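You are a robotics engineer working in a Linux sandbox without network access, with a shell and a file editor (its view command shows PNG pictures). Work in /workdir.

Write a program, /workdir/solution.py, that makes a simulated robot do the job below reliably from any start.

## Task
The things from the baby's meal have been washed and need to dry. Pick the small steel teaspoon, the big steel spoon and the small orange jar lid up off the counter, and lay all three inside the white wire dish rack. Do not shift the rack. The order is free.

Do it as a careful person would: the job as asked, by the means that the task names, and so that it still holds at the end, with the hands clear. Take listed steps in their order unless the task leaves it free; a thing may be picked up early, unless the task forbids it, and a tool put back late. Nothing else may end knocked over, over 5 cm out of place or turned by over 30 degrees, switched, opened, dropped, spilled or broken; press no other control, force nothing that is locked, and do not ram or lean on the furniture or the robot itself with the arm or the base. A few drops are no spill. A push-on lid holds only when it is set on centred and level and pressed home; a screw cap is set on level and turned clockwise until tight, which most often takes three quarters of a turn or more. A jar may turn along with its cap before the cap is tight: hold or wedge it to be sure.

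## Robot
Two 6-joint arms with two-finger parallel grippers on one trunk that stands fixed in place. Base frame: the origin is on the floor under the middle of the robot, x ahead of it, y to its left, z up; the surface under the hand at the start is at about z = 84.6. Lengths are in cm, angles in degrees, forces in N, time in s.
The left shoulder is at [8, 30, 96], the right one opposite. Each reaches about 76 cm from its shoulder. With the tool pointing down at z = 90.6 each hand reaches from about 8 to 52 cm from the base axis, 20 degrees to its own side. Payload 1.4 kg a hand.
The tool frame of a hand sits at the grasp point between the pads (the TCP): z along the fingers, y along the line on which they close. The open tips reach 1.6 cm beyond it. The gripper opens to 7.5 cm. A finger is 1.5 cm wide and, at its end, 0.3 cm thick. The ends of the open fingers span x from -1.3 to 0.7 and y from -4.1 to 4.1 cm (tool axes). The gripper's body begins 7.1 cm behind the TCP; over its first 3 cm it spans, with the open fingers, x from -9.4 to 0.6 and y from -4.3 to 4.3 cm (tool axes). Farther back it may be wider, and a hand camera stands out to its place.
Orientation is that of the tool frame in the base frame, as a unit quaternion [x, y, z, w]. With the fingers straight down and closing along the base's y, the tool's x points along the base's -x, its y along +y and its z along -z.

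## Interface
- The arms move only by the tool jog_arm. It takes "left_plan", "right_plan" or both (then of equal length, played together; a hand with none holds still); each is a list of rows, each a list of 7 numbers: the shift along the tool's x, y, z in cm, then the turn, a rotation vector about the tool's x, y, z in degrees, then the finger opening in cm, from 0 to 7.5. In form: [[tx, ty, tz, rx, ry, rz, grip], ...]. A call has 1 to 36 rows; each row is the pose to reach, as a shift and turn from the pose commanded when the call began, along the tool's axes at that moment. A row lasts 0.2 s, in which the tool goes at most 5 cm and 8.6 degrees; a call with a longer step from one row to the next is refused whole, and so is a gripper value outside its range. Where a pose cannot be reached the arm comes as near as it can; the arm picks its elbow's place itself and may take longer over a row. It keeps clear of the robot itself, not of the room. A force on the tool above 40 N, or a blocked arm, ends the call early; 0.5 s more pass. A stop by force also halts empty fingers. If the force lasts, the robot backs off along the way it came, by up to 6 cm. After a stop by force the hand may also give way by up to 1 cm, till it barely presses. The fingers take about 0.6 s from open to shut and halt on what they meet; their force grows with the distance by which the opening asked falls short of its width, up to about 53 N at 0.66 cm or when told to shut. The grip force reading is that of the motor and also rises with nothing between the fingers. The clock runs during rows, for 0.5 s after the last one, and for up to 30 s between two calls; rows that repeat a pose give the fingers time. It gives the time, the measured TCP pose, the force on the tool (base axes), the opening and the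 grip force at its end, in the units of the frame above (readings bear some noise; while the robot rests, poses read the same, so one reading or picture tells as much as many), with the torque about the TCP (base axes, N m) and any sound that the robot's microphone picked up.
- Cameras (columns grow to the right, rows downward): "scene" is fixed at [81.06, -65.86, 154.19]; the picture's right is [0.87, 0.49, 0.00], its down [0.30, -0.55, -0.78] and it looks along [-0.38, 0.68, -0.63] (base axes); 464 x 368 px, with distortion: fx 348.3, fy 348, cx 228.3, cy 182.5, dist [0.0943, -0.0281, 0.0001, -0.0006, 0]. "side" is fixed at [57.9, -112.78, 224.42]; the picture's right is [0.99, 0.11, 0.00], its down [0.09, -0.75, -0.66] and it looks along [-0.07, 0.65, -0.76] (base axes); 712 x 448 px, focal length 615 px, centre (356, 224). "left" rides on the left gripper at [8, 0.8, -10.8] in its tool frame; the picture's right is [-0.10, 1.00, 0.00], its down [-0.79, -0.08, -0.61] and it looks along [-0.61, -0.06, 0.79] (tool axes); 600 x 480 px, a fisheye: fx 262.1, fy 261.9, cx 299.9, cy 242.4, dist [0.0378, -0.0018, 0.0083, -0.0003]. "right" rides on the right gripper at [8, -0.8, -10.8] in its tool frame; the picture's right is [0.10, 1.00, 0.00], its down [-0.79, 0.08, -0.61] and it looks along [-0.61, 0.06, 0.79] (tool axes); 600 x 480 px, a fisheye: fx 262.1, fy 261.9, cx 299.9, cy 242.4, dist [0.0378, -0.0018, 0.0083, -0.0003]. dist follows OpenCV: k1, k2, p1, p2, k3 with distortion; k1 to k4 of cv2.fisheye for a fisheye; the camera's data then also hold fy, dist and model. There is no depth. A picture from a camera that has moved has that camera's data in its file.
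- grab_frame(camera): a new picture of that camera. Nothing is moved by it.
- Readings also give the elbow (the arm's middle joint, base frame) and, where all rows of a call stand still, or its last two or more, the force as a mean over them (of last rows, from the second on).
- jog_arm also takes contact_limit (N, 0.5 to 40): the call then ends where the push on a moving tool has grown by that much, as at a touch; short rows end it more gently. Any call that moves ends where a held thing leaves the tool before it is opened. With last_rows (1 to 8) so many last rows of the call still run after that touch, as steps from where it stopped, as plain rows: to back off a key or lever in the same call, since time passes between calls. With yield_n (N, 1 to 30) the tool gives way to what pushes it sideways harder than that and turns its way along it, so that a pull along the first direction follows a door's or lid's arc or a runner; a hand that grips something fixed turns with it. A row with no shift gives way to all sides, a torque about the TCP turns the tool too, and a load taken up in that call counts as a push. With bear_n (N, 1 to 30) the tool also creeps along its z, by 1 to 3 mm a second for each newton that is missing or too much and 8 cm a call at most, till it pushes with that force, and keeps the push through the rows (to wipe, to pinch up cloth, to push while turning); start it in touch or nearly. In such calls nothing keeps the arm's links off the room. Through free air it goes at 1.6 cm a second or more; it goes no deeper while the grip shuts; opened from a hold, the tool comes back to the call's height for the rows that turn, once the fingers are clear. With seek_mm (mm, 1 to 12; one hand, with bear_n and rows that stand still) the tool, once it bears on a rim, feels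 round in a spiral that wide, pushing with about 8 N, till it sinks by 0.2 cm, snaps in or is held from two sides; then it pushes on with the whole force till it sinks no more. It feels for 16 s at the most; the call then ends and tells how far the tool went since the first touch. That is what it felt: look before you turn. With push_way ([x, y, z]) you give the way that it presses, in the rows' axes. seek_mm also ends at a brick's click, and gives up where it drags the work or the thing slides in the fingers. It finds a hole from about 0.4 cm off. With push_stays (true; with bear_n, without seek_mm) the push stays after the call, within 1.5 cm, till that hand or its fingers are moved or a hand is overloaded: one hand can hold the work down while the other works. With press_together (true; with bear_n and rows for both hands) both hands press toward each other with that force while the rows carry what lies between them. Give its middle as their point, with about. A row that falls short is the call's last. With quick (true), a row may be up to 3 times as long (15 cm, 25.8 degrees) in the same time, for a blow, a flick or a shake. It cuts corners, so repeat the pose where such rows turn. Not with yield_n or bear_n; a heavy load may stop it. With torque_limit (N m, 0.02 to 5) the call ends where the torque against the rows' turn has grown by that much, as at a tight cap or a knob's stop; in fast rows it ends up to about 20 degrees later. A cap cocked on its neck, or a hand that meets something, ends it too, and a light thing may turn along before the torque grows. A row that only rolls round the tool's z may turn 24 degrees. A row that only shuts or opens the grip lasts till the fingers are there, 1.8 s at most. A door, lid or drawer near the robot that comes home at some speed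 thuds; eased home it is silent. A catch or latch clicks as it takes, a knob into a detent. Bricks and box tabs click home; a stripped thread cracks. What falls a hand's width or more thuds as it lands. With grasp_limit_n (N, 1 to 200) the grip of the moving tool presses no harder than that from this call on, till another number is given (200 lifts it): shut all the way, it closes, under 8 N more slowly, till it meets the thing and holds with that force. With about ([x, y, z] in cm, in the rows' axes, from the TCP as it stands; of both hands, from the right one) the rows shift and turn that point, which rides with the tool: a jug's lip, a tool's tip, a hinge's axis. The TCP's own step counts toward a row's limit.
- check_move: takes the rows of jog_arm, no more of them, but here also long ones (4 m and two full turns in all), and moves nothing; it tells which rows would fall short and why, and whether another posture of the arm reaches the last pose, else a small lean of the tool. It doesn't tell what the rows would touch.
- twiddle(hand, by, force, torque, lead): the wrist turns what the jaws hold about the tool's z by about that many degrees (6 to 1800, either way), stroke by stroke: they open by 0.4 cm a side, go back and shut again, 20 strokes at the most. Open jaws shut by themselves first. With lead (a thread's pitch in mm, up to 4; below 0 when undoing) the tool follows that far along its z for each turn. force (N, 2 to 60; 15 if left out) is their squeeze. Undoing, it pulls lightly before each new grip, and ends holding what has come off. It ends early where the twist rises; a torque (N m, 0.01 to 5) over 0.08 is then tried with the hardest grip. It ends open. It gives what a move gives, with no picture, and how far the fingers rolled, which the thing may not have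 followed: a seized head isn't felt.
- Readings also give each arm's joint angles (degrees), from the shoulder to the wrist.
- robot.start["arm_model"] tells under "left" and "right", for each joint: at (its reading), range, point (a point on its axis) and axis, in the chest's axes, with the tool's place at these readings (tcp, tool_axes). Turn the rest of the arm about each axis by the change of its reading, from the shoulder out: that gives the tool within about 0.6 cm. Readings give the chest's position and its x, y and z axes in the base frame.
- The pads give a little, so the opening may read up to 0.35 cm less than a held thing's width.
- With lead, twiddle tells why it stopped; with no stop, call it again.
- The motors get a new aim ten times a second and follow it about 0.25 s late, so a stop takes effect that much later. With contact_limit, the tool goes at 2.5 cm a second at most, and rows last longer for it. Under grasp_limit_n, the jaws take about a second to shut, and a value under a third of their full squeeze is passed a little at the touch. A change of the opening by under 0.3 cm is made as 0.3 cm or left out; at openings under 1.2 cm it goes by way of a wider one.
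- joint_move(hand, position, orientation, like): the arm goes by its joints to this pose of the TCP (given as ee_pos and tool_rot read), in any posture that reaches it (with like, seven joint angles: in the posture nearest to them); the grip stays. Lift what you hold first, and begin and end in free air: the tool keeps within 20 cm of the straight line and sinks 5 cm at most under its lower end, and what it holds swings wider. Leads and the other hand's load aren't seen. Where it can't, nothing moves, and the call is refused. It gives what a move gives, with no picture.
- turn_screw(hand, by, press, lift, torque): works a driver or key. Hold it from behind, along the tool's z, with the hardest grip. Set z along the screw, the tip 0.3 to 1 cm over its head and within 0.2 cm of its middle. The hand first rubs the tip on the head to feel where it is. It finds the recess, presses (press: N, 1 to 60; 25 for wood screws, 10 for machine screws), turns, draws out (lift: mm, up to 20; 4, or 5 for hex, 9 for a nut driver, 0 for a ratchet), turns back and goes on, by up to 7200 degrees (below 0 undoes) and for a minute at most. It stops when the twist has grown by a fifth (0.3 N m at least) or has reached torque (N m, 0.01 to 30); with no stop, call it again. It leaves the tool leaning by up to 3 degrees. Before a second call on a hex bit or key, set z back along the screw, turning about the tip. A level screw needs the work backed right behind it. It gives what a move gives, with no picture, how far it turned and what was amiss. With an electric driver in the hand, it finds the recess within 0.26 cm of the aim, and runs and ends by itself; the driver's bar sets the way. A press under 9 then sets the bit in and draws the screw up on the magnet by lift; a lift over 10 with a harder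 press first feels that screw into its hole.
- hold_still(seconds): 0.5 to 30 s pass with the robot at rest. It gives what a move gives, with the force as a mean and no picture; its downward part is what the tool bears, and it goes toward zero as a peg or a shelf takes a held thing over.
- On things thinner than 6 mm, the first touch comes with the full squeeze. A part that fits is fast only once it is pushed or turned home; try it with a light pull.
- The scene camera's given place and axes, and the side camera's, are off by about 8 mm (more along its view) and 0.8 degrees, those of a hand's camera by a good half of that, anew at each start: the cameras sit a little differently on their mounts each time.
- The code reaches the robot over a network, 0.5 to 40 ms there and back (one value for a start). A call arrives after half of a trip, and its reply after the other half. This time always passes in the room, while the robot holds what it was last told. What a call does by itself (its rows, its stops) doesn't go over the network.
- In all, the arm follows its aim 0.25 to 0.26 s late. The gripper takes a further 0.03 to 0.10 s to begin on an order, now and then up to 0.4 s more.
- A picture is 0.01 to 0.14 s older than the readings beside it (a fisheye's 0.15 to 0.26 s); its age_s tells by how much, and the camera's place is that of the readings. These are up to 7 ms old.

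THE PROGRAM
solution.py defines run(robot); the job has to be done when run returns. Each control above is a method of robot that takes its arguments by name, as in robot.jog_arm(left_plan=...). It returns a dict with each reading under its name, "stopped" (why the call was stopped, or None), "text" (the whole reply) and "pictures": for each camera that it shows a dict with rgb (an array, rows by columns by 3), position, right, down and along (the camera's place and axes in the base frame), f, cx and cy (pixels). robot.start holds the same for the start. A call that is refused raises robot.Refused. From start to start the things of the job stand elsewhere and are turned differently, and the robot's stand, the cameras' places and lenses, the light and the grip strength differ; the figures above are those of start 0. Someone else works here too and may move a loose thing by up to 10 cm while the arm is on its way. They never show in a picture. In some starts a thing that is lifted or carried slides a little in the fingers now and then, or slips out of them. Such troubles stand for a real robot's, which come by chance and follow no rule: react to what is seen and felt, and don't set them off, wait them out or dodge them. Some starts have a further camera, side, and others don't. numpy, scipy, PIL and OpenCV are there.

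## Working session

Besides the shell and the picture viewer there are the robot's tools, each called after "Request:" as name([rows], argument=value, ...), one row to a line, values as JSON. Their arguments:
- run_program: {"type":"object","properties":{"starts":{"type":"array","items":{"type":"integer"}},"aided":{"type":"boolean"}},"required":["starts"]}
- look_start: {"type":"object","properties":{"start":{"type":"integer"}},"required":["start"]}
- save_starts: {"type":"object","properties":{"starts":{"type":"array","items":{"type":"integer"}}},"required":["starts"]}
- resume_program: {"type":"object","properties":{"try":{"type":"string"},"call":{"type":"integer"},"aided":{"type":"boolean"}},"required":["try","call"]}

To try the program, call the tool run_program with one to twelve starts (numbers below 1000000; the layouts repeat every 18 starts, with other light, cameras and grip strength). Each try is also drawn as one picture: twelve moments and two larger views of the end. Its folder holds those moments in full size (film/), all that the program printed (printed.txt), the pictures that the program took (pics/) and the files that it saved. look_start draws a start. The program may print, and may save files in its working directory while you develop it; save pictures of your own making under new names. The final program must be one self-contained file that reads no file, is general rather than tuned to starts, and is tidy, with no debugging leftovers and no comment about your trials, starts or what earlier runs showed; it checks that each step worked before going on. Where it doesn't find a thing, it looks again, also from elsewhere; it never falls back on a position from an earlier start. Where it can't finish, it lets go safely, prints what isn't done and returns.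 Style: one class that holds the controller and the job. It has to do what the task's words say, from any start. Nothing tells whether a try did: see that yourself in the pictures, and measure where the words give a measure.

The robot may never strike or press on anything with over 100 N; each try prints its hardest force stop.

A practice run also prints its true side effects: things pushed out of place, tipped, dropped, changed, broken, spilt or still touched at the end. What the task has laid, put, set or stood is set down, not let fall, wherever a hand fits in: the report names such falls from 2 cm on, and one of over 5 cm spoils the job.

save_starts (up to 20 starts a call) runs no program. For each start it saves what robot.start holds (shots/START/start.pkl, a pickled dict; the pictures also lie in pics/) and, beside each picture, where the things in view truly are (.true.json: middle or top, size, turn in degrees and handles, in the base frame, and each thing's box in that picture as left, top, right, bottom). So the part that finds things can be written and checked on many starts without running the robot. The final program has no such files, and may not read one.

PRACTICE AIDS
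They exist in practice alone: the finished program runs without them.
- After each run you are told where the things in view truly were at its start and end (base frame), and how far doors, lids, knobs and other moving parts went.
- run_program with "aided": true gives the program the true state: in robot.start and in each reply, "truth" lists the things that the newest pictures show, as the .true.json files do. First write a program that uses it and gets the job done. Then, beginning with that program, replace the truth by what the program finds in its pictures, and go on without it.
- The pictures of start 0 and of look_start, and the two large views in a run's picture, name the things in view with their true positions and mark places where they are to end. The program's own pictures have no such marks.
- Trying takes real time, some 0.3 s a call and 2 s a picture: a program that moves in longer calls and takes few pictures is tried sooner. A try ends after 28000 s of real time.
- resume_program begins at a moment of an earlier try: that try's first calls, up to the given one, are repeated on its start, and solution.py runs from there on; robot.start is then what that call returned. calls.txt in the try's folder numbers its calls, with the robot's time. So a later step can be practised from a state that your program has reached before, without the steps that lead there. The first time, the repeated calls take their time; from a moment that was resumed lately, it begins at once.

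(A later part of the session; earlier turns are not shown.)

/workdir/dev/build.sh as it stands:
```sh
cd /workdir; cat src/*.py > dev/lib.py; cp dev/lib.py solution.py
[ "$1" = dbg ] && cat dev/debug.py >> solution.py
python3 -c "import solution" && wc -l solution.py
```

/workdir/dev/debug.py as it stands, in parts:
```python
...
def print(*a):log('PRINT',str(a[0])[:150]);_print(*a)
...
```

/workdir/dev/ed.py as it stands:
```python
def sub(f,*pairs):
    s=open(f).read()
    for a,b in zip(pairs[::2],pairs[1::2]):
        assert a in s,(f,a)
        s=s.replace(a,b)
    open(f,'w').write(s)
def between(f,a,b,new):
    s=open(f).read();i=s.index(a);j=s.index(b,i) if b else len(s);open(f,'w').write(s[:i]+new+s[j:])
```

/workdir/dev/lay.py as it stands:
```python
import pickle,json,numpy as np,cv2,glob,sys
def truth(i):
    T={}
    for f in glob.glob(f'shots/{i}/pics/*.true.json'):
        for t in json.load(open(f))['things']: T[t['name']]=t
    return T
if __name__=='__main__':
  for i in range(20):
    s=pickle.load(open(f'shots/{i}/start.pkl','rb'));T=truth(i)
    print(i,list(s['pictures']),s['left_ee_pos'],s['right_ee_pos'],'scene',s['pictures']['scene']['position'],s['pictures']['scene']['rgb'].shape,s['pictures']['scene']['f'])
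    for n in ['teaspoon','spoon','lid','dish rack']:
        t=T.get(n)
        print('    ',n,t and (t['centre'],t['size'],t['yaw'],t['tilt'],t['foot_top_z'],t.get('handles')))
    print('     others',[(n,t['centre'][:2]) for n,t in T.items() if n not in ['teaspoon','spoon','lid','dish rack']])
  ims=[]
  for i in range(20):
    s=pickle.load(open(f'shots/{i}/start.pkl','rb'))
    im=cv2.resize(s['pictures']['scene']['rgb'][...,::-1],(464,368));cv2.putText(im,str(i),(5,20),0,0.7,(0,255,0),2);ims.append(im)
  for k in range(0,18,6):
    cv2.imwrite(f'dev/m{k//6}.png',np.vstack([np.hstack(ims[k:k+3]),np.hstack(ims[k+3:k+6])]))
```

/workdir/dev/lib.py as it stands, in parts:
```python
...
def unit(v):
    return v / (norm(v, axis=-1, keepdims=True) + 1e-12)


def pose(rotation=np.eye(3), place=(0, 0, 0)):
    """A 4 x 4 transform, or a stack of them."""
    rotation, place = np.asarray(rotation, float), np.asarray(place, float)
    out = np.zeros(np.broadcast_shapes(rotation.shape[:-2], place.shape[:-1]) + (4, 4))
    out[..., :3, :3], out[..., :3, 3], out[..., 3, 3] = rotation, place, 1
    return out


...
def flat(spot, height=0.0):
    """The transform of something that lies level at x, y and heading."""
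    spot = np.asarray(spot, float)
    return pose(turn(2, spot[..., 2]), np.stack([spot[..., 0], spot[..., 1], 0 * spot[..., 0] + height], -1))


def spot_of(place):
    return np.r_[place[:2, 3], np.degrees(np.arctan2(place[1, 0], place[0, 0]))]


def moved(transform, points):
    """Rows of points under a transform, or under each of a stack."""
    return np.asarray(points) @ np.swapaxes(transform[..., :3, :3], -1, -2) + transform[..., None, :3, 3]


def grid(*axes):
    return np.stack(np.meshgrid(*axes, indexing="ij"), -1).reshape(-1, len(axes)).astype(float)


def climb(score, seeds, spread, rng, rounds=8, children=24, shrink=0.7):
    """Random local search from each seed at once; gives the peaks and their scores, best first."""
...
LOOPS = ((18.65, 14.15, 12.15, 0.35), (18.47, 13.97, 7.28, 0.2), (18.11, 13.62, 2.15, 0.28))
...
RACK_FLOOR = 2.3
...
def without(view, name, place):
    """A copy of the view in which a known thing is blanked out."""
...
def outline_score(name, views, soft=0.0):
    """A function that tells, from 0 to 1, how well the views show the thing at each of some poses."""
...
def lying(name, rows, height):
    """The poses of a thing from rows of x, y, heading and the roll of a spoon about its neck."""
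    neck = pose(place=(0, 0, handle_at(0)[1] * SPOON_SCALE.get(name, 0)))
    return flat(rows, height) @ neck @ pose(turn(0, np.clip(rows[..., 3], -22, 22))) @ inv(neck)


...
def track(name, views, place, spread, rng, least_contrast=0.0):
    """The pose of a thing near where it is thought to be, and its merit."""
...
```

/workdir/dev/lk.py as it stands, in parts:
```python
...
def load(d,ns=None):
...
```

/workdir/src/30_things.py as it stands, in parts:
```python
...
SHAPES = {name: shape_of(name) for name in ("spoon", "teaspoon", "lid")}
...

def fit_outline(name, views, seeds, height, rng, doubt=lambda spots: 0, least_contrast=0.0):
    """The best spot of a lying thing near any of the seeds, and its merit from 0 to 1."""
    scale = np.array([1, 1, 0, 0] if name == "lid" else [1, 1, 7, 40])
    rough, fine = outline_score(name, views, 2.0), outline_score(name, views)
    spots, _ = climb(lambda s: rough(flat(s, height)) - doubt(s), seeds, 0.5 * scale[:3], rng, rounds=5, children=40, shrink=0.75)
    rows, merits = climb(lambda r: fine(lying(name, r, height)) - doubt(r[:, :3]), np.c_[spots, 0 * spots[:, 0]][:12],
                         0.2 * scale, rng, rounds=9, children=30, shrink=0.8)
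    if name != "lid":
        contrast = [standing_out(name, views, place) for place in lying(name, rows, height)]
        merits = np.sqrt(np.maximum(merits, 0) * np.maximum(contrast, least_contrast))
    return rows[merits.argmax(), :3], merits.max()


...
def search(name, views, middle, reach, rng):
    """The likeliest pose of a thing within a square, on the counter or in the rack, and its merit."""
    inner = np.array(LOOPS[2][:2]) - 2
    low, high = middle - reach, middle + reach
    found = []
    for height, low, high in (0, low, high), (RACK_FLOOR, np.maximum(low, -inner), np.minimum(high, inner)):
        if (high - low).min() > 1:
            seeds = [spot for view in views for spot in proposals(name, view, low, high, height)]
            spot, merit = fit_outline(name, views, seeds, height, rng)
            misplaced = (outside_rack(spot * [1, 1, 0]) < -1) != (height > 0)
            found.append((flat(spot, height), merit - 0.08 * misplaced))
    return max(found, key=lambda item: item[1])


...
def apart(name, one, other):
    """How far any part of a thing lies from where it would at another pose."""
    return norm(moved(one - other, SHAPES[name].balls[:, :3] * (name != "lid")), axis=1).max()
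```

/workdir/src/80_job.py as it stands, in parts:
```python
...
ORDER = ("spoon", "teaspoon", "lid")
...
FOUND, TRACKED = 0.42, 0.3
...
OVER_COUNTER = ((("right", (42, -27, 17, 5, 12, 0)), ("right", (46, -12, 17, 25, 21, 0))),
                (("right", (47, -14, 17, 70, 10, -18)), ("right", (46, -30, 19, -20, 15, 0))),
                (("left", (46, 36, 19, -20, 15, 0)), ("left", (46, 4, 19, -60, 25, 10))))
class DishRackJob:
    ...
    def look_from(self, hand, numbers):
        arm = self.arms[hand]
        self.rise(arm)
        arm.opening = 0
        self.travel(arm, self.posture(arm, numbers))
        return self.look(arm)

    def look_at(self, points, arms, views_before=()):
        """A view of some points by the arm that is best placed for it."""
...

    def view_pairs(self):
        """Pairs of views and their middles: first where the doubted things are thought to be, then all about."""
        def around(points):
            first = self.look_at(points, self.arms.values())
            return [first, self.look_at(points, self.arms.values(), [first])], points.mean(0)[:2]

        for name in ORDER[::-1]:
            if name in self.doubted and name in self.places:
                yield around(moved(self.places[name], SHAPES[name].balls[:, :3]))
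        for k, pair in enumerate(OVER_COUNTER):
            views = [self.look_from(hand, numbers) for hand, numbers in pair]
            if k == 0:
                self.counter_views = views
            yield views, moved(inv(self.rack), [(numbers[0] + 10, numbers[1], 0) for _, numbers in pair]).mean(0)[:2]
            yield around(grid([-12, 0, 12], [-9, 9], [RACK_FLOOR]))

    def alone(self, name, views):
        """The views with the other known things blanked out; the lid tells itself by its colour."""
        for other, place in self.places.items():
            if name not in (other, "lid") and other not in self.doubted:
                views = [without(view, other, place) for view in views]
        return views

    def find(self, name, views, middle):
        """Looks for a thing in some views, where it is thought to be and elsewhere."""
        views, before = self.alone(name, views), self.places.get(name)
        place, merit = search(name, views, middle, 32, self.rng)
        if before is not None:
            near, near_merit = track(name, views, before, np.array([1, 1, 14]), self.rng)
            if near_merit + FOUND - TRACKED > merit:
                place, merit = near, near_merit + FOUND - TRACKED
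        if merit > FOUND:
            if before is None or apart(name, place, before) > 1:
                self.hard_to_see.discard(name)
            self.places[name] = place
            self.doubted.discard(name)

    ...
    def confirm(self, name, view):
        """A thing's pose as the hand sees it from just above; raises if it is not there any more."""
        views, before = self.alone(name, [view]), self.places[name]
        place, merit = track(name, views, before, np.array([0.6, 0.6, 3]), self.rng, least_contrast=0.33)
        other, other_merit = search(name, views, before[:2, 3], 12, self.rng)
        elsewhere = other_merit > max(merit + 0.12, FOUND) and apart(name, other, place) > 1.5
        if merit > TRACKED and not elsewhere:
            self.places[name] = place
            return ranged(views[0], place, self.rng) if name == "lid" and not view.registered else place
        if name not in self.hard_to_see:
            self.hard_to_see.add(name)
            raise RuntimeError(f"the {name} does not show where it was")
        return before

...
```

```bash
cd /workdir && cat dev/debug.py dev/lg.sh dev/lk2.py dev/ed.py; ls runs | tail -30
```

```text
# ======== debug hooks
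import pickle, traceback
np.set_printoptions(precision=1,suppress=True,linewidth=250)
_L=[];_V=[];_S=SimpleNamespace(n=0,g=0,truth={},W=None,job=None,tag='',pic=None)
def log(*a):_L.append(f'{_S.n:3d} '+' '.join(str(x) for x in a))
class _R:
    def __init__(s,r):s.r=r;s.start=r.start;s.Refused=r.Refused;s.up(r.start)
    def up(s,o):
        for t in o.get('truth') or []:_S.truth[t['name']]=dict(t,n=_S.n)
    def __getattr__(s,k):
        def f(**kw):
            _S.n+=1;_S.g+=k=='grab_frame';o=getattr(s.r,k)(**kw);s.up(o)
            if o.get('stopped') or any(w in o['text'] for w in('thud','click','sound')):log('TEXT',[l for l in o['text'].split('\n') if not l.startswith(('left','right','chest','time'))])
            return o
        return f
def _true(name):
    if name not in _S.truth or _S.truth[name]['n']!=_S.n:return None
    k=_S.truth['dish rack'];W=flat([*k['centre'][:2],k['yaw']],k['foot_top_z'][0]);t=_S.truth[name]
    return np.r_[moved(inv(W),[t['centre']])[0],(t['yaw']-k['yaw']+180)%360-180,t['tilt']]
def _wrap(name,before=None,after=None,cls=True):
    f=getattr(DishRackJob,name) if cls else globals()[name]
    def g(*a,**k):
        if before:before(*a,**k)
        r=f(*a,**k)
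        if after:after(r,*a,**k)
        return r
    setattr(DishRackJob,name,g) if cls else globals().__setitem__(name,g)
def _reg(r,v,*a):_S.reg='-' if r is None else f'{r.share:.2f}/{r.count}'
_wrap('register',after=_reg,cls=False)
def _b(s,arm):_S.T=s.tool(arm)
def _a(v,s,arm):
    T=s.tool(arm);log('look',arm.name[0],_S.reg,'at',T[:3,3],'d',(T-_S.T)[:3,3],'w',arm.width,*(['held',moved(T@arm.held,[[0,0,.7]])[0],spot_of(T@arm.held)[2].round(),'true',_true(arm.load)] if arm.load else []))
    _V.append(dict(n=_S.n,g=_S.g,hand=arm.name,eye=v.eye,mount=arm.mount,width=arm.width,tool=T,load=arm.load,held=arm.held,places=dict(s.places),reg=v.registered,true={n:_true(n) for n in ORDER},tag=_S.tag,q=s.joints(arm),prior=_S.T@arm.mount))
_wrap('look',_b,_a)
def _f(lab):return lambda r,name,views,*a,**k:log('  '+lab,name,len(views),np.r_[r[0][:3,3],spot_of(r[0])[2]],'%.2f'%r[1],*(['true',_true(name)] if _true(name) is not None else []))
_wrap('track',after=_f('track'),cls=False);_wrap('search',after=_f('search'),cls=False)
_wrap('ranged',after=lambda r,v,p,*a:log('  ranged',(r-p)[:3,3]),cls=False)
def _fr(r,v,*a):
    j=_S.job
    log('  rack',*(['-'] if r is None else [r.count]+([snap_to_wires(v,whiteness(v),j.watcher.eye).count,spot_of(r.eye@inv(j.watcher.eye))] if j.watcher else [])))
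_wrap('find_rack',after=_fr,cls=False)
_wrap('run',lambda s:setattr(_S,'job',s))
_wrap('vantage',after=lambda r,a,*b:log('  vantage',a.name,'%.2f'%r[0],r[1]),cls=False)
_wrap('mount_shift',after=lambda r,*a:log('mount',r),cls=False)
_wrap('choose',after=lambda r,s,name,*a:log('PLAN',name,'%.2f'%r.cost,r.arm.name,r.plan))
_wrap('pick',lambda s,name:setattr(_S,'tag','pick '+name))
_wrap('lay',lambda s,arm:(setattr(_S,'tag','lay '+arm.load),log('LAY',arm.load)))
_wrap('survey',lambda s,*a:(setattr(_S,'tag','survey'),log('SURVEY')))
def _st(r,s,arm,q,*a):log('  settle',_S.n-_S.n0,(s.tool(arm)-tool_at(arm,q))[:3,3],'was',_S.m0)
def _s0(s,arm,q,*a):_S.n0=_S.n;_S.m0=(s.tool(arm)-tool_at(arm,q))[:3,3]
_wrap('settle',_s0,_st)
_wrap('lower',lambda *a:setattr(_S,'n0',_S.n),lambda r,s,arm,q,*a:log('  lower',_S.n-_S.n0,(s.tool(arm)-q)[:3,3],'lead',(arm.command-s.joints(arm))[1].round(1),'F',s.reading[arm.name+'_force'],'gap %.1f'%arm_gap(arm_balls(arm,s.joints(arm),arm.width),cKDTree(np.zeros((0,3))))))
_wrap('grip',after=lambda r,s,arm,*a:log('  grip',a,arm.width,s.reading[arm.name+'_grasp_force']))
_J=[]
_oj=DishRackJob.jog
def _jog(s,arm,commands,**k):
    m=s.joints(arm)
    try:return _oj(s,arm,commands,**k)
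    finally:_J.append(dict(n=_S.n,hand=arm.name,cmd=commands,m0=m,m1=s.joints(arm),F=s.reading[arm.name+'_force'],w=arm.width,load=arm.load,text=s.reading['text']))
DishRackJob.jog=_jog
_print=print
def print(*a):log('PRINT',str(a[0])[:150]);_print(*a)
def run(robot):
    try:DishRackJob(_R(robot)).run()
    except Exception:_print(traceback.format_exc()[-400:])
    finally:
        open('log.txt','w').write('\n'.join(_L)+'\n');pickle.dump(_V,open('looks.pkl','wb'));pickle.dump(_J,open('jogs.pkl','wb'))
# usage: lg.sh runglob [egrep pattern]
for d in /workdir/runs/$1; do echo "== $(basename $d)"; grep -E "${2:-.}" $d/log.txt | sed 's/  */ /g;s/\[ /[/g;s/ \]/]/g;s/-0\. /0 /g;s/\. / /g' | cut -c1-170; done
"""lk2.py run:n ... crops round the fingers, with true outline (red)"""
import sys;sys.path.insert(0,'dev')
from lk import *
ims=[]
for a in sys.argv[1:]:
    d,n=a.split(':')
    for k,v in load(glob.glob('runs/'+d)[0],[int(n)]):
        ims.append(draw(k,v)[0:330,90:510]);cv2.putText(ims[-1],a,(200,18),0,.6,(0,255,255))
mont(ims,3)
def sub(f,*pairs):
    s=open(f).read()
    for a,b in zip(pairs[::2],pairs[1::2]):
        assert a in s,(f,a)
        s=s.replace(a,b)
    open(f,'w').write(s)
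def between(f,a,b,new):
    s=open(f).read();i=s.index(a);j=s.index(b,i) if b else len(s);open(f,'w').write(s[:i]+new+s[j:])
002_start0
003_start21
003_start29
003_start32
004_start3
005_start3
006_start3
007_start0
007_start17
007_start7
008_start17
009_start0
009_start7
010_start1
010_start14
010_start17
010_start2
011_start11
011_start15
011_start35
011_start6
012_start35
013_start11
013_start12
013_start15
013_start4
013_start5
013_start6
```

```bash
cd /workdir && sh dev/lg.sh '013*t6' 'PLAN|PRINT|track|search|look|SURVEY|LAY' | awk '$1>=70 && $1<=125'
```

```text
 70 look r 0.45/377 at [23.8 4.2 18.9] d [0.3 0.1 -0.4] w 6.86
 72 look r - at [22.1 4.8 4.] d [0 0 0.] w 6.86
 72 track lid 1 [21.9 4.6 0 0.] 0.70 true [21.5 4.8 0.6 0 0.]
 72 search lid 1 [21.9 4.6 0 0.] 0.71 true [21.5 4.8 0.6 0 0.]
 78 LAY lid
 81 look r 0.57/251 at [1.9 -6.6 19.] d [0 -0.2 -0.1] w 5.02 held [1.1 -6.2 18.2] 175.0 true [0.9 -6.1 18.2 2 18.]
 83 look r 0.34/156 at [1.5 -5.9 5.9] d [0.1 0.2 -0.] w 5.02 held [0.8 -5.7 4.9] 173.0 true [0.7 -5.6 4.9 0 9.]
 88 SURVEY
 90 look r 0.56/384 at [12.3 -12.9 19.] d [-0.6 -0.3 0.5] w 0.0
 93 look r 0.60/416 at [11.9 -11.2 16.8] d [0.3 0.3 -0.] w 0.0
 93 search spoon 2 [-22.2 13.3 0 -75.7] 0.50 true [5.5 -10.4 3.3 4 4.]
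 93 track spoon 2 [5.8 -10.3 2.3 3.1] 0.49 true [5.5 -10.4 3.3 4 4.]
 93 search teaspoon 2 [-22.6 11.6 0 -77.6] 0.64 true [-10.9 -7.5 3.1 -11 0.]
 93 track teaspoon 2 [-11.4 -7.5 2.3 -7.6] 0.41 true [-10.9 -7.5 3.1 -11 0.]
 93 search lid 2 [0.6 -5.8 2.3 0.] 0.89 true [0.6 -5.9 3 1 0.]
 93 track lid 2 [0.6 -5.8 2.3 175.9] 0.89 true [0.6 -5.9 3 1 0.]
 93 PLAN teaspoon 1.79 left [-22.6 11.6 -77.6 0 1.1 180 35.2 -27.4 -9.7 -3.6 350.1 -0.5 -5.8 0.2]
 97 look l 0.65/103 at [-24.2 9.3 18.] d [-0.2 -0.2 -0.2] w 2.59
 99 look l 0.41/86 at [-23 10.3 3.2] d [0.2 0.3 -0.2] w 2.59
 99 track teaspoon 1 [-22.5 12.1 0 -78.3] 0.10 true [-10.9 -7.5 3.1 -11 0.]
 99 search teaspoon 1 [-22.8 14.7 0 95.5] 0.17 true [-10.9 -7.5 3.1 -11 0.]
 99 PRINT the teaspoon does not show where it was
 99 SURVEY
102 look l 0.48/382 at [-16.4 -1.1 17.6] d [-0.2 -0.1 0.2] w 0.0
104 look l 0.61/371 at [-12.3 -6.1 19.5] d [0.3 0.2 0.] w 0.0
104 search teaspoon 2 [-11 -7.3 2.3 -9.8] 0.42 true [-10.9 -7.5 3.1 -11 0.]
104 track teaspoon 2 [-22.7 11.2 0 -77.7] 0.05 true [-10.9 -7.5 3.1 -11 0.]
107 look r 0.50/316 at [49.9 -13.6 16.] d [-0.3 0.2 0.] w 0.0
109 look r 0.47/371 at [34.8 -8.9 16.6] d [0.1 -0.1 -0.1] w 0.0
109 search teaspoon 2 [66.8 21.5 0 -122.1] 0.27 true [-10.9 -7.5 3.1 -11 0.]
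109 track teaspoon 2 [-23.8 10.8 0 -80.6] 0.00 true [-10.9 -7.5 3.1 -11 0.]
111 look r 0.61/467 at [15.1 -11.7 20.3] d [0.1 0.2 0.1] w 0.0
114 look l 0.56/435 at [1 -5.7 19.3] d [0 -0.1 0.1] w 0.0
114 search teaspoon 2 [-11.1 -7.2 2.3 -11.6] 0.49 true [-10.9 -7.5 3.1 -11 0.]
114 track teaspoon 2 [-22.5 12.8 0 -76.2] 0.23 true [-10.9 -7.5 3.1 -11 0.]
```

```bash
cd /workdir && cat dev/lk.py && python3 dev/lk.py '013*t6' 90 93 102 104
```

```text
"""python3 dev/lk.py rundir n1 n2 .. : overlays of looks -> dev/a.png ; load(d) gives views"""
import sys;sys.path.insert(0,'dev')
from lib import *
import pickle,json,glob
np.set_printoptions(precision=2,suppress=True,linewidth=220)
def load(d,ns=None):
    for k in pickle.load(open(d+'/looks.pkl','rb')):
        if ns is not None and not(ns(k) if callable(ns) else k['n'] in ns):continue
        fs=[f for f in sorted(glob.glob(d+'/pics/*.png')) if '/000_' not in f]
        if k['g']>len(fs):continue
        f=fs[k['g']-1][:-4]
        try:p=json.load(open(f+'.json'))
        except OSError:continue
        p['rgb']=cv2.imread(f+'.png')[...,::-1]
        v=read_view(p);v.eye=k['eye'];v.free=open_pixels(v,k['mount'],k['width']);yield k,prepare(v)
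def draw(k,v,pl=None):
    im=np.ascontiguousarray((255*v.rgb[...,::-1]**.7).astype('u1'))
    im[cv2.morphologyEx(v.free,cv2.MORPH_GRADIENT,np.ones((2,2)))>0]=(255,100,0)
    pl=dict(k['places']) if pl is None else pl
    if k['load'] and k['load'] not in pl:pl[k['load']]=k['tool']@k['held']
    for n,p in pl.items():
        for u in project(v,moved(p,SHAPES[n].points)):cv2.circle(im,np.rint(u).astype(int).tolist(),0,(0,255,0))
    cv2.putText(im,f"{k['n']} {k['tag']}",(3,18),0,.6,(0,255,0));return im
def mont(ims,c=2,s=1):
    ims=ims+[0*ims[0]]*(-len(ims)%c);m=np.vstack([np.hstack(ims[i:i+c]) for i in range(0,len(ims),c)])
    cv2.imwrite('dev/a.png',cv2.resize(m,None,fx=s,fy=s,interpolation=cv2.INTER_AREA))
if __name__=='__main__':
    ims=[draw(k,v) for k,v in load(glob.glob('runs/'+sys.argv[1])[0],list(map(int,sys.argv[2:])))]
    mont(ims,min(len(ims),2 if len(ims)<5 else 3),1 if len(ims)<5 else .7)
```

View /workdir/dev/a.png

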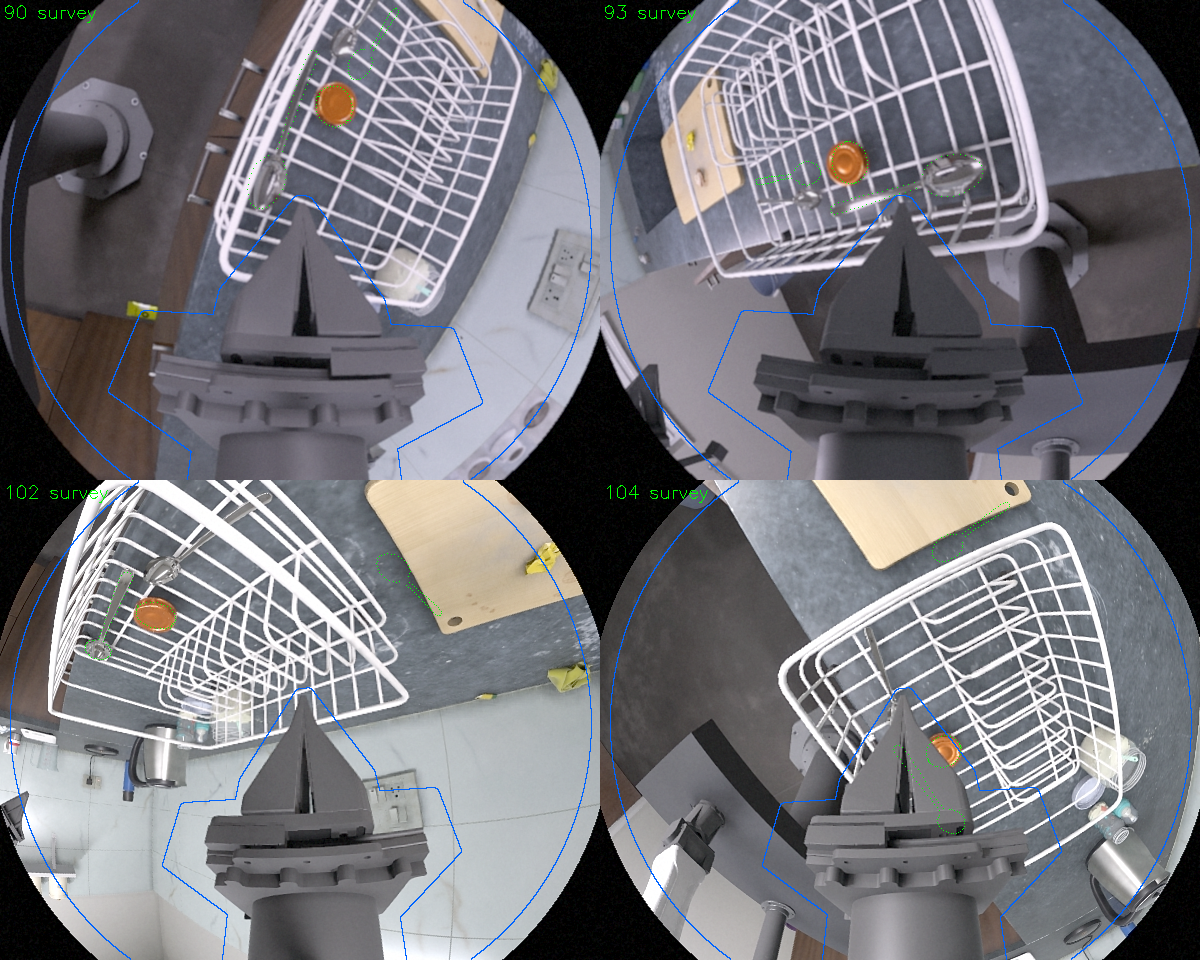

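```bash
cd /workdir && sh dev/lg.sh '013*t6' 'PLAN|PRINT|track|search|look|SURVEY|LAY|grip|lower' | awk '$1>=50 && $1<=70'
```

```text
 50 grip (0, 28) 0.48 29.9
 51 LAY teaspoon
 54 look l 0.56/273 at [-6.1 -6.8 17.3] d [0.5 -0.2 0.2] w 0.48 held [-7.6 -6.1 16.4] -10.0 true [-7.8 -6.1 16.5 -11 22.]
 56 look l 0.45/186 at [-8.2 -5 6.3] d [0 0 0.] w 0.48 held [-9.8 -4.6 5.4] -9.0 true [-10 -4.5 5.5 -10 10.]
 58 lower 1 [0.1 -0.1 -0.] lead 0.4 F [-1.3, -0.2, 1.0] gap 2.1
 59 grip (1.3,) 1.27 0.0
 61 SURVEY
 64 look l 0.72/480 at [-4.4 -5.5 19.5] d [-0.4 0.3 0.2] w 0.0
 66 look l 0.55/425 at [-9.8 -3.8 18.3] d [0.1 -0.2 -0.2] w 0.0
 66 search spoon 2 [5.6 -10.3 2.3 3.4] 0.56 true [5.5 -10.4 3.3 4 4.]
 66 track spoon 2 [5.5 -10.2 2.3 2.2] 0.58 true [5.5 -10.4 3.3 4 4.]
 66 search teaspoon 2 [-9.7 -4.5 2.3 -10.3] 0.49 true [-9.8 -4.7 3.1 -10 0.]
 66 track teaspoon 2 [-9.7 -4.4 2.3 -10.2] 0.49 true [-9.8 -4.7 3.1 -10 0.]
 66 PLAN lid 2.16 right [21.5 4.7 173.1 0 0 0 50.7 -5.3 1 -5.8 173.7 -0.8 -6.2 -0.2]
 70 look r 0.45/377 at [23.8 4.2 18.9] d [0.3 0.1 -0.4] w 6.86
```

```bash
cd /workdir && sh dev/lg.sh '013*t12' 'PLAN|PRINT|track|search|look|SURVEY|LAY|grip|lower' | awk '$1>=150 && $1<=178'; sh dev/lg.sh '01[023]*' ' search [a-z]* 2' | awk '$1<12 || $1=="=="' | cut -c1-100
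```

```text
150 look r 0.56/396 at [29.9 -10.7 18.3] d [0.1 0 0.] w 0.0
150 search teaspoon 2 [30.8 0.2 0 -112.3] 0.70 true [30.8 0 0.7 -113 5.]
150 track teaspoon 2 [-9.7 -6.5 2.3 0.3] 0.00 true [30.8 0 0.7 -113 5.]
150 PLAN teaspoon 0.67 left [30.8 0.2 -112.3 0 1 180 45.3 -3.1 -9.7 -6.8 349.6 -3.5 -5.1 -0.]
154 look l - at [30.7 -1.4 19.9] d [0 0 0.] w 2.6
156 look l 0.53/402 at [16.3 -8.6 18.1] d [0.4 -0.5 -0.4] w 0.0
159 look l - at [30 -1.2 4.1] d [0 0 0.] w 2.6
159 track teaspoon 1 [31.4 0.2 0 -113.9] 0.32 true [30.8 0 0.7 -113 5.]
159 search teaspoon 1 [32.2 2 0 -112.3] 0.45 true [30.8 0 0.7 -113 5.]
159 PRINT the teaspoon does not show where it was
159 SURVEY
163 look r 0.62/488 at [23.6 -8.2 20.] d [-0.3 0.1 0.2] w 0.0
165 look r 0.55/400 at [31.1 -6 18.6] d [0 0 -0.1] w 0.0
165 search teaspoon 2 [30.9 0.2 0 -112.6] 0.61 true [30.8 0 0.7 -113 5.]
165 track teaspoon 2 [30.9 0.2 0 -112.6] 0.62 true [30.8 0 0.7 -113 5.]
165 PLAN teaspoon 0.69 left [30.9 0.2 -112.6 0 1.1 180 45.6 -2.8 -9.7 -6.7 349.8 -4.6 -4.3 0.]
169 look l - at [30.1 -1.6 19.3] d [0 0 0.] w 2.6
171 look l 0.53/408 at [17 -8.2 18.2] d [0.2 0.2 -0.1] w 0.0
174 look l - at [30.6 -1.1 4.1] d [0 0 0.] w 2.6
174 track teaspoon 1 [31.1 0.1 0 -112.8] 0.22 true [30.8 0 0.7 -113 5.]
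174 search teaspoon 1 [32.3 1.4 0 -112.2] 0.47 true [30.8 0 0.7 -113 5.]
177 lower 2 [-0.1 0 0.3] lead 2.2 F [-3.4, 1.9, 2.3] gap 3.0
178 grip (0, 28) 0.5 28.7
== 010_start1
 11 search spoon 2 [36.7 -4.2 0 -58.7] 0.68 true [36.7 -4.5 0.9 -58 0.]
 11 search teaspoon 2 [20.4 -6.2 0 -0.1] 0.67 true [20.5 -6.4 0.7 0 0.]
 11 search lid 2 [21.5 4.7 0 0.] 0.89 true [21.5 4.6 0.6 0 0.]
== 010_start14
== 010_start17
 11 search spoon 2 [-8.7 -37 0 -179.5] 0.65 true [-8.9 -37.2 0.9 -180 0.]
 11 search teaspoon 2 [-14 -23.7 0 -95.3] 0.61 true [-14.1 -23.9 0.7 -95 0.]
 11 search lid 2 [-3.3 -25.8 0 0.] 0.86 true [-3.3 -25.8 0.6 -95 0.]
== 010_start2
 11 search spoon 2 [40.4 -1.9 0 149.1] 0.77 true [40.6 -2.3 0.9 149 0.]
 11 search teaspoon 2 [24.4 -6.5 0 114.] 0.76 true [24.4 -6.8 0.7 113 0.]
 11 search lid 2 [21.6 4.7 0 0.] 0.89 true [21.5 4.6 0.6 0 0.]
== 012_start35
 11 search spoon 2 [-8.9 -37 0 -179.7] 0.72 true [-8.9 -37.2 0.9 -180 0.]
 11 search teaspoon 2 [-14 -23.8 0 -94.8] 0.62 true [-14.1 -23.9 0.7 -95 0.]
 11 search lid 2 [-3.3 -25.8 0 0.] 0.90 true [-3.3 -25.8 0.6 -95 0.]
== 013_start11
 11 search spoon 2 [43.1 -3.9 0 -153.5] 0.78 true [43.2 -3.9 0.8 -153 0.]
 11 search teaspoon 2 [26.5 -9.2 0 54.9] 0.55 true [26.5 -9.2 0.6 57 18.]
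 11 search lid 2 [21.5 4.8 0 0.] 0.89 true [21.5 4.8 0.6 0 0.]
== 013_start12
 11 search spoon 2 [43.4 -5.2 0 18.4] 0.72 true [43.4 -5.3 0.8 18 0.]
 11 search teaspoon 2 [20.4 -6.2 0 0.5] 0.70 true [20.4 -6.2 0.7 0 0.]
 11 search lid 2 [21.6 4.7 0 0.] 0.90 true [21.5 4.7 0.5 0 0.]
== 013_start15
== 013_start4
 11 search spoon 2 [41.5 -0.4 0 -164.] 0.81 true [41.6 -0.2 0.9 -163 0.]
 11 search teaspoon 2 [20.4 -6.2 0 2.3] 0.76 true [20.6 -6.1 0.7 0 0.]
 11 search lid 2 [21.6 4.8 0 0.] 0.89 true [21.5 4.9 0.6 0 0.]
== 013_start5
 11 search spoon 2 [45.4 -3.2 0 -137.3] 0.70 true [45.8 -3 0.9 -137 0.]
 11 search teaspoon 2 [22.3 -7.9 0 -90.9] 0.61 true [22.4 -8 0.7 -90 0.]
 11 search lid 2 [21.5 4.7 0 0.] 0.86 true [21.5 4.9 0.6 0 0.]
== 013_start6
 11 search spoon 2 [37.9 -5.2 0 60.1] 0.50 true [37.9 -5.5 0.9 59 0.]
 11 search teaspoon 2 [26.4 -7 0 -69.5] 0.68 true [26.4 -7.1 0.7 -69 0.]
 11 search lid 2 [21.5 4.7 0 0.] 0.89 true [21.5 4.8 0.6 0 0.]
```

```bash
cd /workdir && cat > dev/t40.py <<'E'
import sys;sys.path.insert(0,'dev')
from lk import *
rng=np.random.default_rng(0)
def rng2(name,view,place,rng):
    sight, score = unit((place - view.eye)[:3, 3]), outline_score(name, [view])
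    def shifts(rows):return rows[:, :3] + rows[:, 3:4] * sight
    def poses(rows):return pose(place=shifts(rows)) @ place @ lying(name,np.c_[0*rows[:,:2],rows[:,4:]],0)
    sp=np.array([.05,.05,.05,.3,.7,5])*[1,1,1,1,name!='lid',name!='lid']
    rows,val = climb(lambda r: score(poses(r)) - shifts(r) ** 2 @ [0.01, 0.01, 0.05],
                    grid([0], [0], [0], np.linspace(-2.4, 2.4, 9),[0],[0]), sp*1.5, rng, shrink=0.8,rounds=12,children=30)
    return poses(rows)[0],val[0],score(place[None])[0]
for d in sorted(glob.glob('runs/01[023]*')):
    for k,v in load(d,lambda k:k['tag'].startswith('pick') and k['tool'][2,3]<8 and not k['reg']):
        n=k['tag'][5:]
        if n=='lid':continue
        b=k['places'][n]
        vs=[v]
        for o,p in k['places'].items():
            if o!=n:vs=[without(vs[0],o,p)]
        p,m=track(n,vs,b,np.array([.6,.6,3]),rng,least_contrast=.33)
        p2,val,v0=rng2(n,vs[0],p,rng)
        p3,m3=track(n,vs,flat(spot_of(p2),p2[2,3]),np.array([.6,.6,3]),rng,least_contrast=.33)
        print(d[5:],k['n'],k['hand'][0],n[:3],(inv(b)@p)[:3,3],'%.2f'%m,'|',(inv(b)@p3)[:3,3],'%.2f  (%.2f>%.2f)'%(m3,v0,val))
E
sh dev/build.sh dbg; python3 dev/t40.py
```

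```text
1525 solution.py
010_start1 16 r spo [-0.01 -0.23  0.  ] 0.55 | [-0.14 -0.26 -0.16] 0.55  (0.41>0.45)
010_start1 44 r tea [-0.51 -0.12  0.  ] 0.32 | [-1.23 -0.12 -0.09] 0.36  (0.32>0.39)
010_start1 54 r tea [-0.12 -0.2   0.  ] 0.37 | [-0.04 -0.19  0.03] 0.37  (0.42>0.43)
010_start14 19 l spo [0.04 0.94 0.  ] 0.18 | [ 1.14  2.02 -0.99] 0.51  (0.04>0.19)
010_start14 31 l spo [0.23 0.93 0.  ] 0.18 | [ 0.7   1.9  -0.79] 0.46  (0.04>0.15)
010_start14 49 r spo [ 0.22 -0.27  0.  ] 0.73 | [-0.07 -0.26  0.12] 0.72  (0.17>0.72)
010_start14 74 r tea [ 0.06 -0.12  0.  ] 0.37 | [ 0.34 -0.07  0.09] 0.37  (0.34>0.43)
010_start14 84 r tea [ 0.11 -0.15  0.  ] 0.36 | [-0.05 -0.18 -0.08] 0.37  (0.39>0.41)
010_start17 16 r spo [0.42 0.05 0.  ] 0.44 | [-0.36 -0.04 -0.41] 0.55  (0.20>0.44)
010_start2 16 r spo [-0.86  0.23  0.  ] 0.52 | [-0.71  0.24 -0.06] 0.56  (0.49>0.53)
010_start2 20 r spo [0.33 0.13 0.  ] 0.46 | [ 0.65  0.12 -0.05] 0.46  (0.43>0.45)
012_start35 16 r spo [0.18 0.08 0.  ] 0.40 | [-0.45 -0.16 -0.44] 0.52  (0.08>0.44)
012_start35 71 l tea [0.29 0.5  0.  ] 0.59 | [ 0.23  0.54 -0.08] 0.59  (0.42>0.47)
013_start11 19 r spo [-0.19 -0.34  0.  ] 0.68 | [-0.31 -0.34 -0.23] 0.75  (0.53>0.64)
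013_start12 21 r spo [1.12 0.14 0.  ] 0.34 | [1.04 0.16 0.22] 0.38  (0.08>0.40)
013_start12 50 r tea [0.18 0.02 0.  ] 0.36 | [0.41 0.07 0.08] 0.37  (0.38>0.42)
013_start12 123 l tea [0.01 0.19 0.  ] 0.37 | [-0.18  0.2  -0.08] 0.38  (0.10>0.23)
013_start12 159 l tea [-0.33  0.96  0.  ] 0.22 | [-1.42  1.05 -0.3 ] 0.31  (0.12>0.19)
013_start12 174 l tea [-1.58  0.86  0.  ] 0.37 | [-1.31  0.81  0.11] 0.52  (0.35>0.42)
013_start15 20 r spo [-0.15 -0.15  0.  ] 0.34 | [-0.11 -0.13 -0.16] 0.35  (0.34>0.37)
013_start15 37 r spo [-0.1   0.21  0.  ] 0.36 | [ 0.08  0.31 -0.61] 0.38  (0.24>0.43)
013_start15 57 r spo [ 1.44 -0.19  0.  ] 0.64 | [ 1.48 -0.21 -0.  ] 0.71  (0.19>0.60)
013_start15 59 r spo [0.46 0.15 0.  ] 0.62 | [ 0.45  0.16 -0.04] 0.61  (0.14>0.49)
013_start15 93 r spo [-0.19 -0.24  0.  ] 0.69 | [ 0.06 -0.22  0.27] 0.71  (0.26>0.59)
013_start15 135 r spo [-1.17 -0.75  0.  ] 0.38 | [-1.55 -0.81 -0.75] 0.38  (0.12>0.36)
013_start15 138 r spo [-0.4   0.01  0.  ] 0.38 | [-0.37  0.04 -0.16] 0.38  (0.41>0.44)
013_start4 21 r spo [-0.19 -0.01  0.  ] 0.11 | [-0.27 -0.41  0.18] 0.11  (0.04>0.04)
013_start4 35 l spo [-0.78  0.37  0.  ] 0.60 | [-0.68  0.32  0.15] 0.64  (0.17>0.60)
013_start4 37 l spo [-0.16  0.35  0.  ] 0.58 | [0.03 0.29 0.2 ] 0.61  (0.18>0.57)
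013_start4 62 r tea [ 0.11 -0.47  0.  ] 0.32 | [ 0.56 -0.4   0.17] 0.36  (0.21>0.38)
013_start5 20 r spo [0.2  0.15 0.  ] 0.13 | [0.07 0.8  0.05] 0.13  (0.04>0.06)
013_start5 34 r spo [-0.54  0.52  0.  ] 0.73 | [-0.53  0.51  0.04] 0.74  (0.59>0.62)
013_start5 51 r spo [0.05 0.29 0.  ] 0.72 | [ 0.04  0.31 -0.02] 0.71  (0.16>0.58)
013_start5 68 r spo [-0.37 -0.05  0.  ] 0.63 | [-0.71 -0.08 -0.19] 0.64  (0.12>0.55)
013_start6 20 l spo [ 0.03 -0.58  0.  ] 0.59 | [-1.4  -0.42  0.33] 0.60  (0.43>0.53)
```

```bash
cd /workdir && cat > /tmp/e.py <<'E'
import sys;sys.path.insert(0,'dev')
from ed import *
sub('src/30_things.py',
'''"""The likeliest pose of a thing within a square, on the counter or in the rack, and its merit."""
    inner = np.array(LOOPS[2][:2]) - 2
    low, high = middle - reach, middle + reach
    found = []
''','''"""The likeliest pose of a thing within reach of a point, on the counter or in the rack, and its merit."""
    def doubt(spots):
        return 0.1 * (norm(spots[:, :2] - middle, axis=1) / reach) ** 4

    inner = np.array(LOOPS[2][:2]) - 2
    low, high = middle - reach, middle + reach
    found = []
''','spot, merit = fit_outline(name, views, seeds, height, rng)\n','spot, merit = fit_outline(name, views, seeds, height, rng, doubt)\n',
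'rng, doubt=lambda spots: 0, least_contrast=0.0','rng, doubt, least_contrast=0.0')
f='src/80_job.py'
between(f,'    def view_pairs','    def alone','''    def view_pairs(self):
        """Pairs of views: first of where the doubted things are thought to be, then all about, with their middles."""
        def around(points):
            first = self.look_at(points, self.arms.values())
            return [first, self.look_at(points, self.arms.values(), [first])]

        for name in ORDER[::-1]:
            if name in self.doubted and name in self.places:
                yield around(moved(self.places[name], SHAPES[name].balls[:, :3])), None
        for k, pair in enumerate(OVER_COUNTER):
            views = [self.look_from(hand, numbers) for hand, numbers in pair]
            if k == 0:
                self.counter_views = views
            yield views, moved(inv(self.rack), [(numbers[0] + 5, numbers[1], 0) for _, numbers in pair]).mean(0)[:2]
            yield around(grid([-12, 0, 12], [-9, 9], [RACK_FLOOR])), np.zeros(2)

''')
between(f,'    def find','        if before is not None:','''    def find(self, name, views, middle):
        """Looks for a thing in some views: round where it is thought to be, or round a given middle."""
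        views, before = self.alone(name, views), self.places.get(name)
        if middle is not None:
            place, merit = search(name, views, middle, 34, self.rng)
        elif before is not None:
            place, merit = search(name, views, before[:2, 3], 15, self.rng)
        else:
            return
''')
sub(f,'''        elsewhere = other_merit > max(merit + 0.12, FOUND) and apart(name, other, place) > 1.5
        if merit > TRACKED and not elsewhere:
''','''        if other_merit > max(merit + 0.12, FOUND):
            near = apart(name, other, place) < (3 if name in self.hard_to_see else 1.5)
            place, merit = other, other_merit * near
        if merit > TRACKED:
''')
E
python3 /tmp/e.py && sh dev/build.sh dbg && cat > dev/t41.py <<'E'
import sys;sys.path.insert(0,'dev')
from lay import *
import numpy as np
for i in range(18):
    t=truth(i)
    print(i,[(n[:3],np.round(t[n]['centre'][:2]).astype(int).tolist()) for n in('spoon','teaspoon','lid','dish rack')])
E
python3 dev/t41.py
```

```text
1535 solution.py
0 [('spo', [53, -27]), ('tea', [48, -6]), ('lid', [59, -8]), ('dis', [55, 14])]
1 [('spo', [48, -21]), ('tea', [47, -4]), ('lid', [58, -6]), ('dis', [54, 16])]
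2 [('spo', [53, -23]), ('tea', [50, -7]), ('lid', [62, -5]), ('dis', [59, 17])]
3 [('spo', [50, -19]), ('tea', [44, -9]), ('lid', [57, -3]), ('dis', [52, 18])]
4 [('spo', [52, -20]), ('tea', [45, 1]), ('lid', [56, 0]), ('dis', [50, 22])]
5 [('spo', [47, -27]), ('tea', [43, -3]), ('lid', [56, -3]), ('dis', [53, 19])]
6 [('spo', [50, -15]), ('tea', [48, -3]), ('lid', [60, 2]), ('dis', [54, 23])]
7 [('spo', [54, -21]), ('tea', [56, -6]), ('lid', [62, 1]), ('dis', [55, 22])]
8 [('spo', [47, -35]), ('tea', [40, -14]), ('lid', [54, -9]), ('dis', [51, 13])]
9 [('spo', [47, -19]), ('tea', [43, -8]), ('lid', [57, -4]), ('dis', [51, 18])]
10 [('spo', [50, -26]), ('tea', [48, -10]), ('lid', [59, -6]), ('dis', [54, 15])]
11 [('spo', [48, -26]), ('tea', [42, -9]), ('lid', [55, -3]), ('dis', [48, 18])]
12 [('spo', [51, -26]), ('tea', [50, -3]), ('lid', [61, -4]), ('dis', [57, 18])]
13 [('spo', [48, -29]), ('tea', [46, -11]), ('lid', [59, -6]), ('dis', [54, 15])]
14 [('spo', [45, -23]), ('tea', [44, -3]), ('lid', [54, -4]), ('dis', [50, 17])]
15 [('spo', [55, -20]), ('tea', [48, -5]), ('lid', [61, -2]), ('dis', [54, 19])]
16 [('spo', [51, -30]), ('tea', [47, -12]), ('lid', [61, -8]), ('dis', [58, 14])]
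17 [('spo', [56, -20]), ('tea', [50, -7]), ('lid', [61, -9]), ('dis', [63, 17])]
```

Request:
run_program(starts=[15], aided=true)

```text
start 15: the program ran to its end; ended at 269 s after 88 calls; force stops 0; side effects: none; picture: runs/014_start15/film.png
truly, at the start (base frame, cm): teaspoon middle [48.0, -5.0, 85.6], turned 10.0 degrees; dish rack middle [54.3, 19.0, 91.1], turned -84.0 degrees; spoon middle [55.1, -20.1, 85.8], turned 126.0 degrees; lid middle [61.1, -2.0, 85.5], turned -84.0 degrees; onion end middle [54.6, 56.7, 86.7], turned -14.0 degrees; baby bottle middle [75.6, -15.3, 89.5], turned -109.0 degrees; jar lid middle [72.8, -6.7, 85.6], turned -84.0 degrees; electric kettle middle [79.7, -38.1, 94.5], turned -125.0 degrees; kettle switch middle [75.1, -44.6, 103.7], turned to 0.0 degrees (shut 0.0, open 12.0); chopping board middle [59.9, 59.9, 85.5], turned -83.0 degrees; lemon peel middle [62.9, 57.5, 86.7], turned -59.0 degrees; kettle lid middle [81.3, -35.9, 103.3], turned to -0.0 degrees (shut 0.0, open 80.0); baby bottle hood middle [83.0, -19.1, 88.3], turned -64.0 degrees; teal teat ring middle [83.0, -19.1, 87.6], turned -64.0 degrees
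truly, at the end (base frame, cm): teaspoon middle [47.7, 28.1, 88.0], turned 82.0 degrees; dish rack middle [54.3, 19.0, 91.1], turned -84.0 degrees; spoon middle [45.2, 14.9, 88.2], turned -68.0 degrees; lid middle [49.1, 17.5, 87.9], turned -93.0 degrees; onion end middle [54.6, 56.7, 86.7], turned -14.0 degrees; chopping board middle [59.9, 59.9, 85.5], turned -83.0 degrees; lemon peel middle [62.9, 57.5, 86.7], turned -59.0 degrees; kettle switch middle [75.1, -44.6, 103.7], turned to 0.0 degrees (shut 0.0, open 12.0)
truly, parts that move: kettle switch turns from 0 (shut) to 12 (open) degrees: 0 at the start, 0 to 0 on the way, 0 at the end; kettle lid turns from 0 (shut) to 80 (open) degrees: -0 at the start, -0 to -0 on the way, -0 at the end; right middle cupboard door turns from 0 (shut) to 92 (open) degrees: 0 at the start, 0 to 0 on the way, 0 at the end; left middle cupboard door turns from 0 (shut) to 92 (open) degrees: 0 at the start, 0 to 0 on the way, 0 at the end
```

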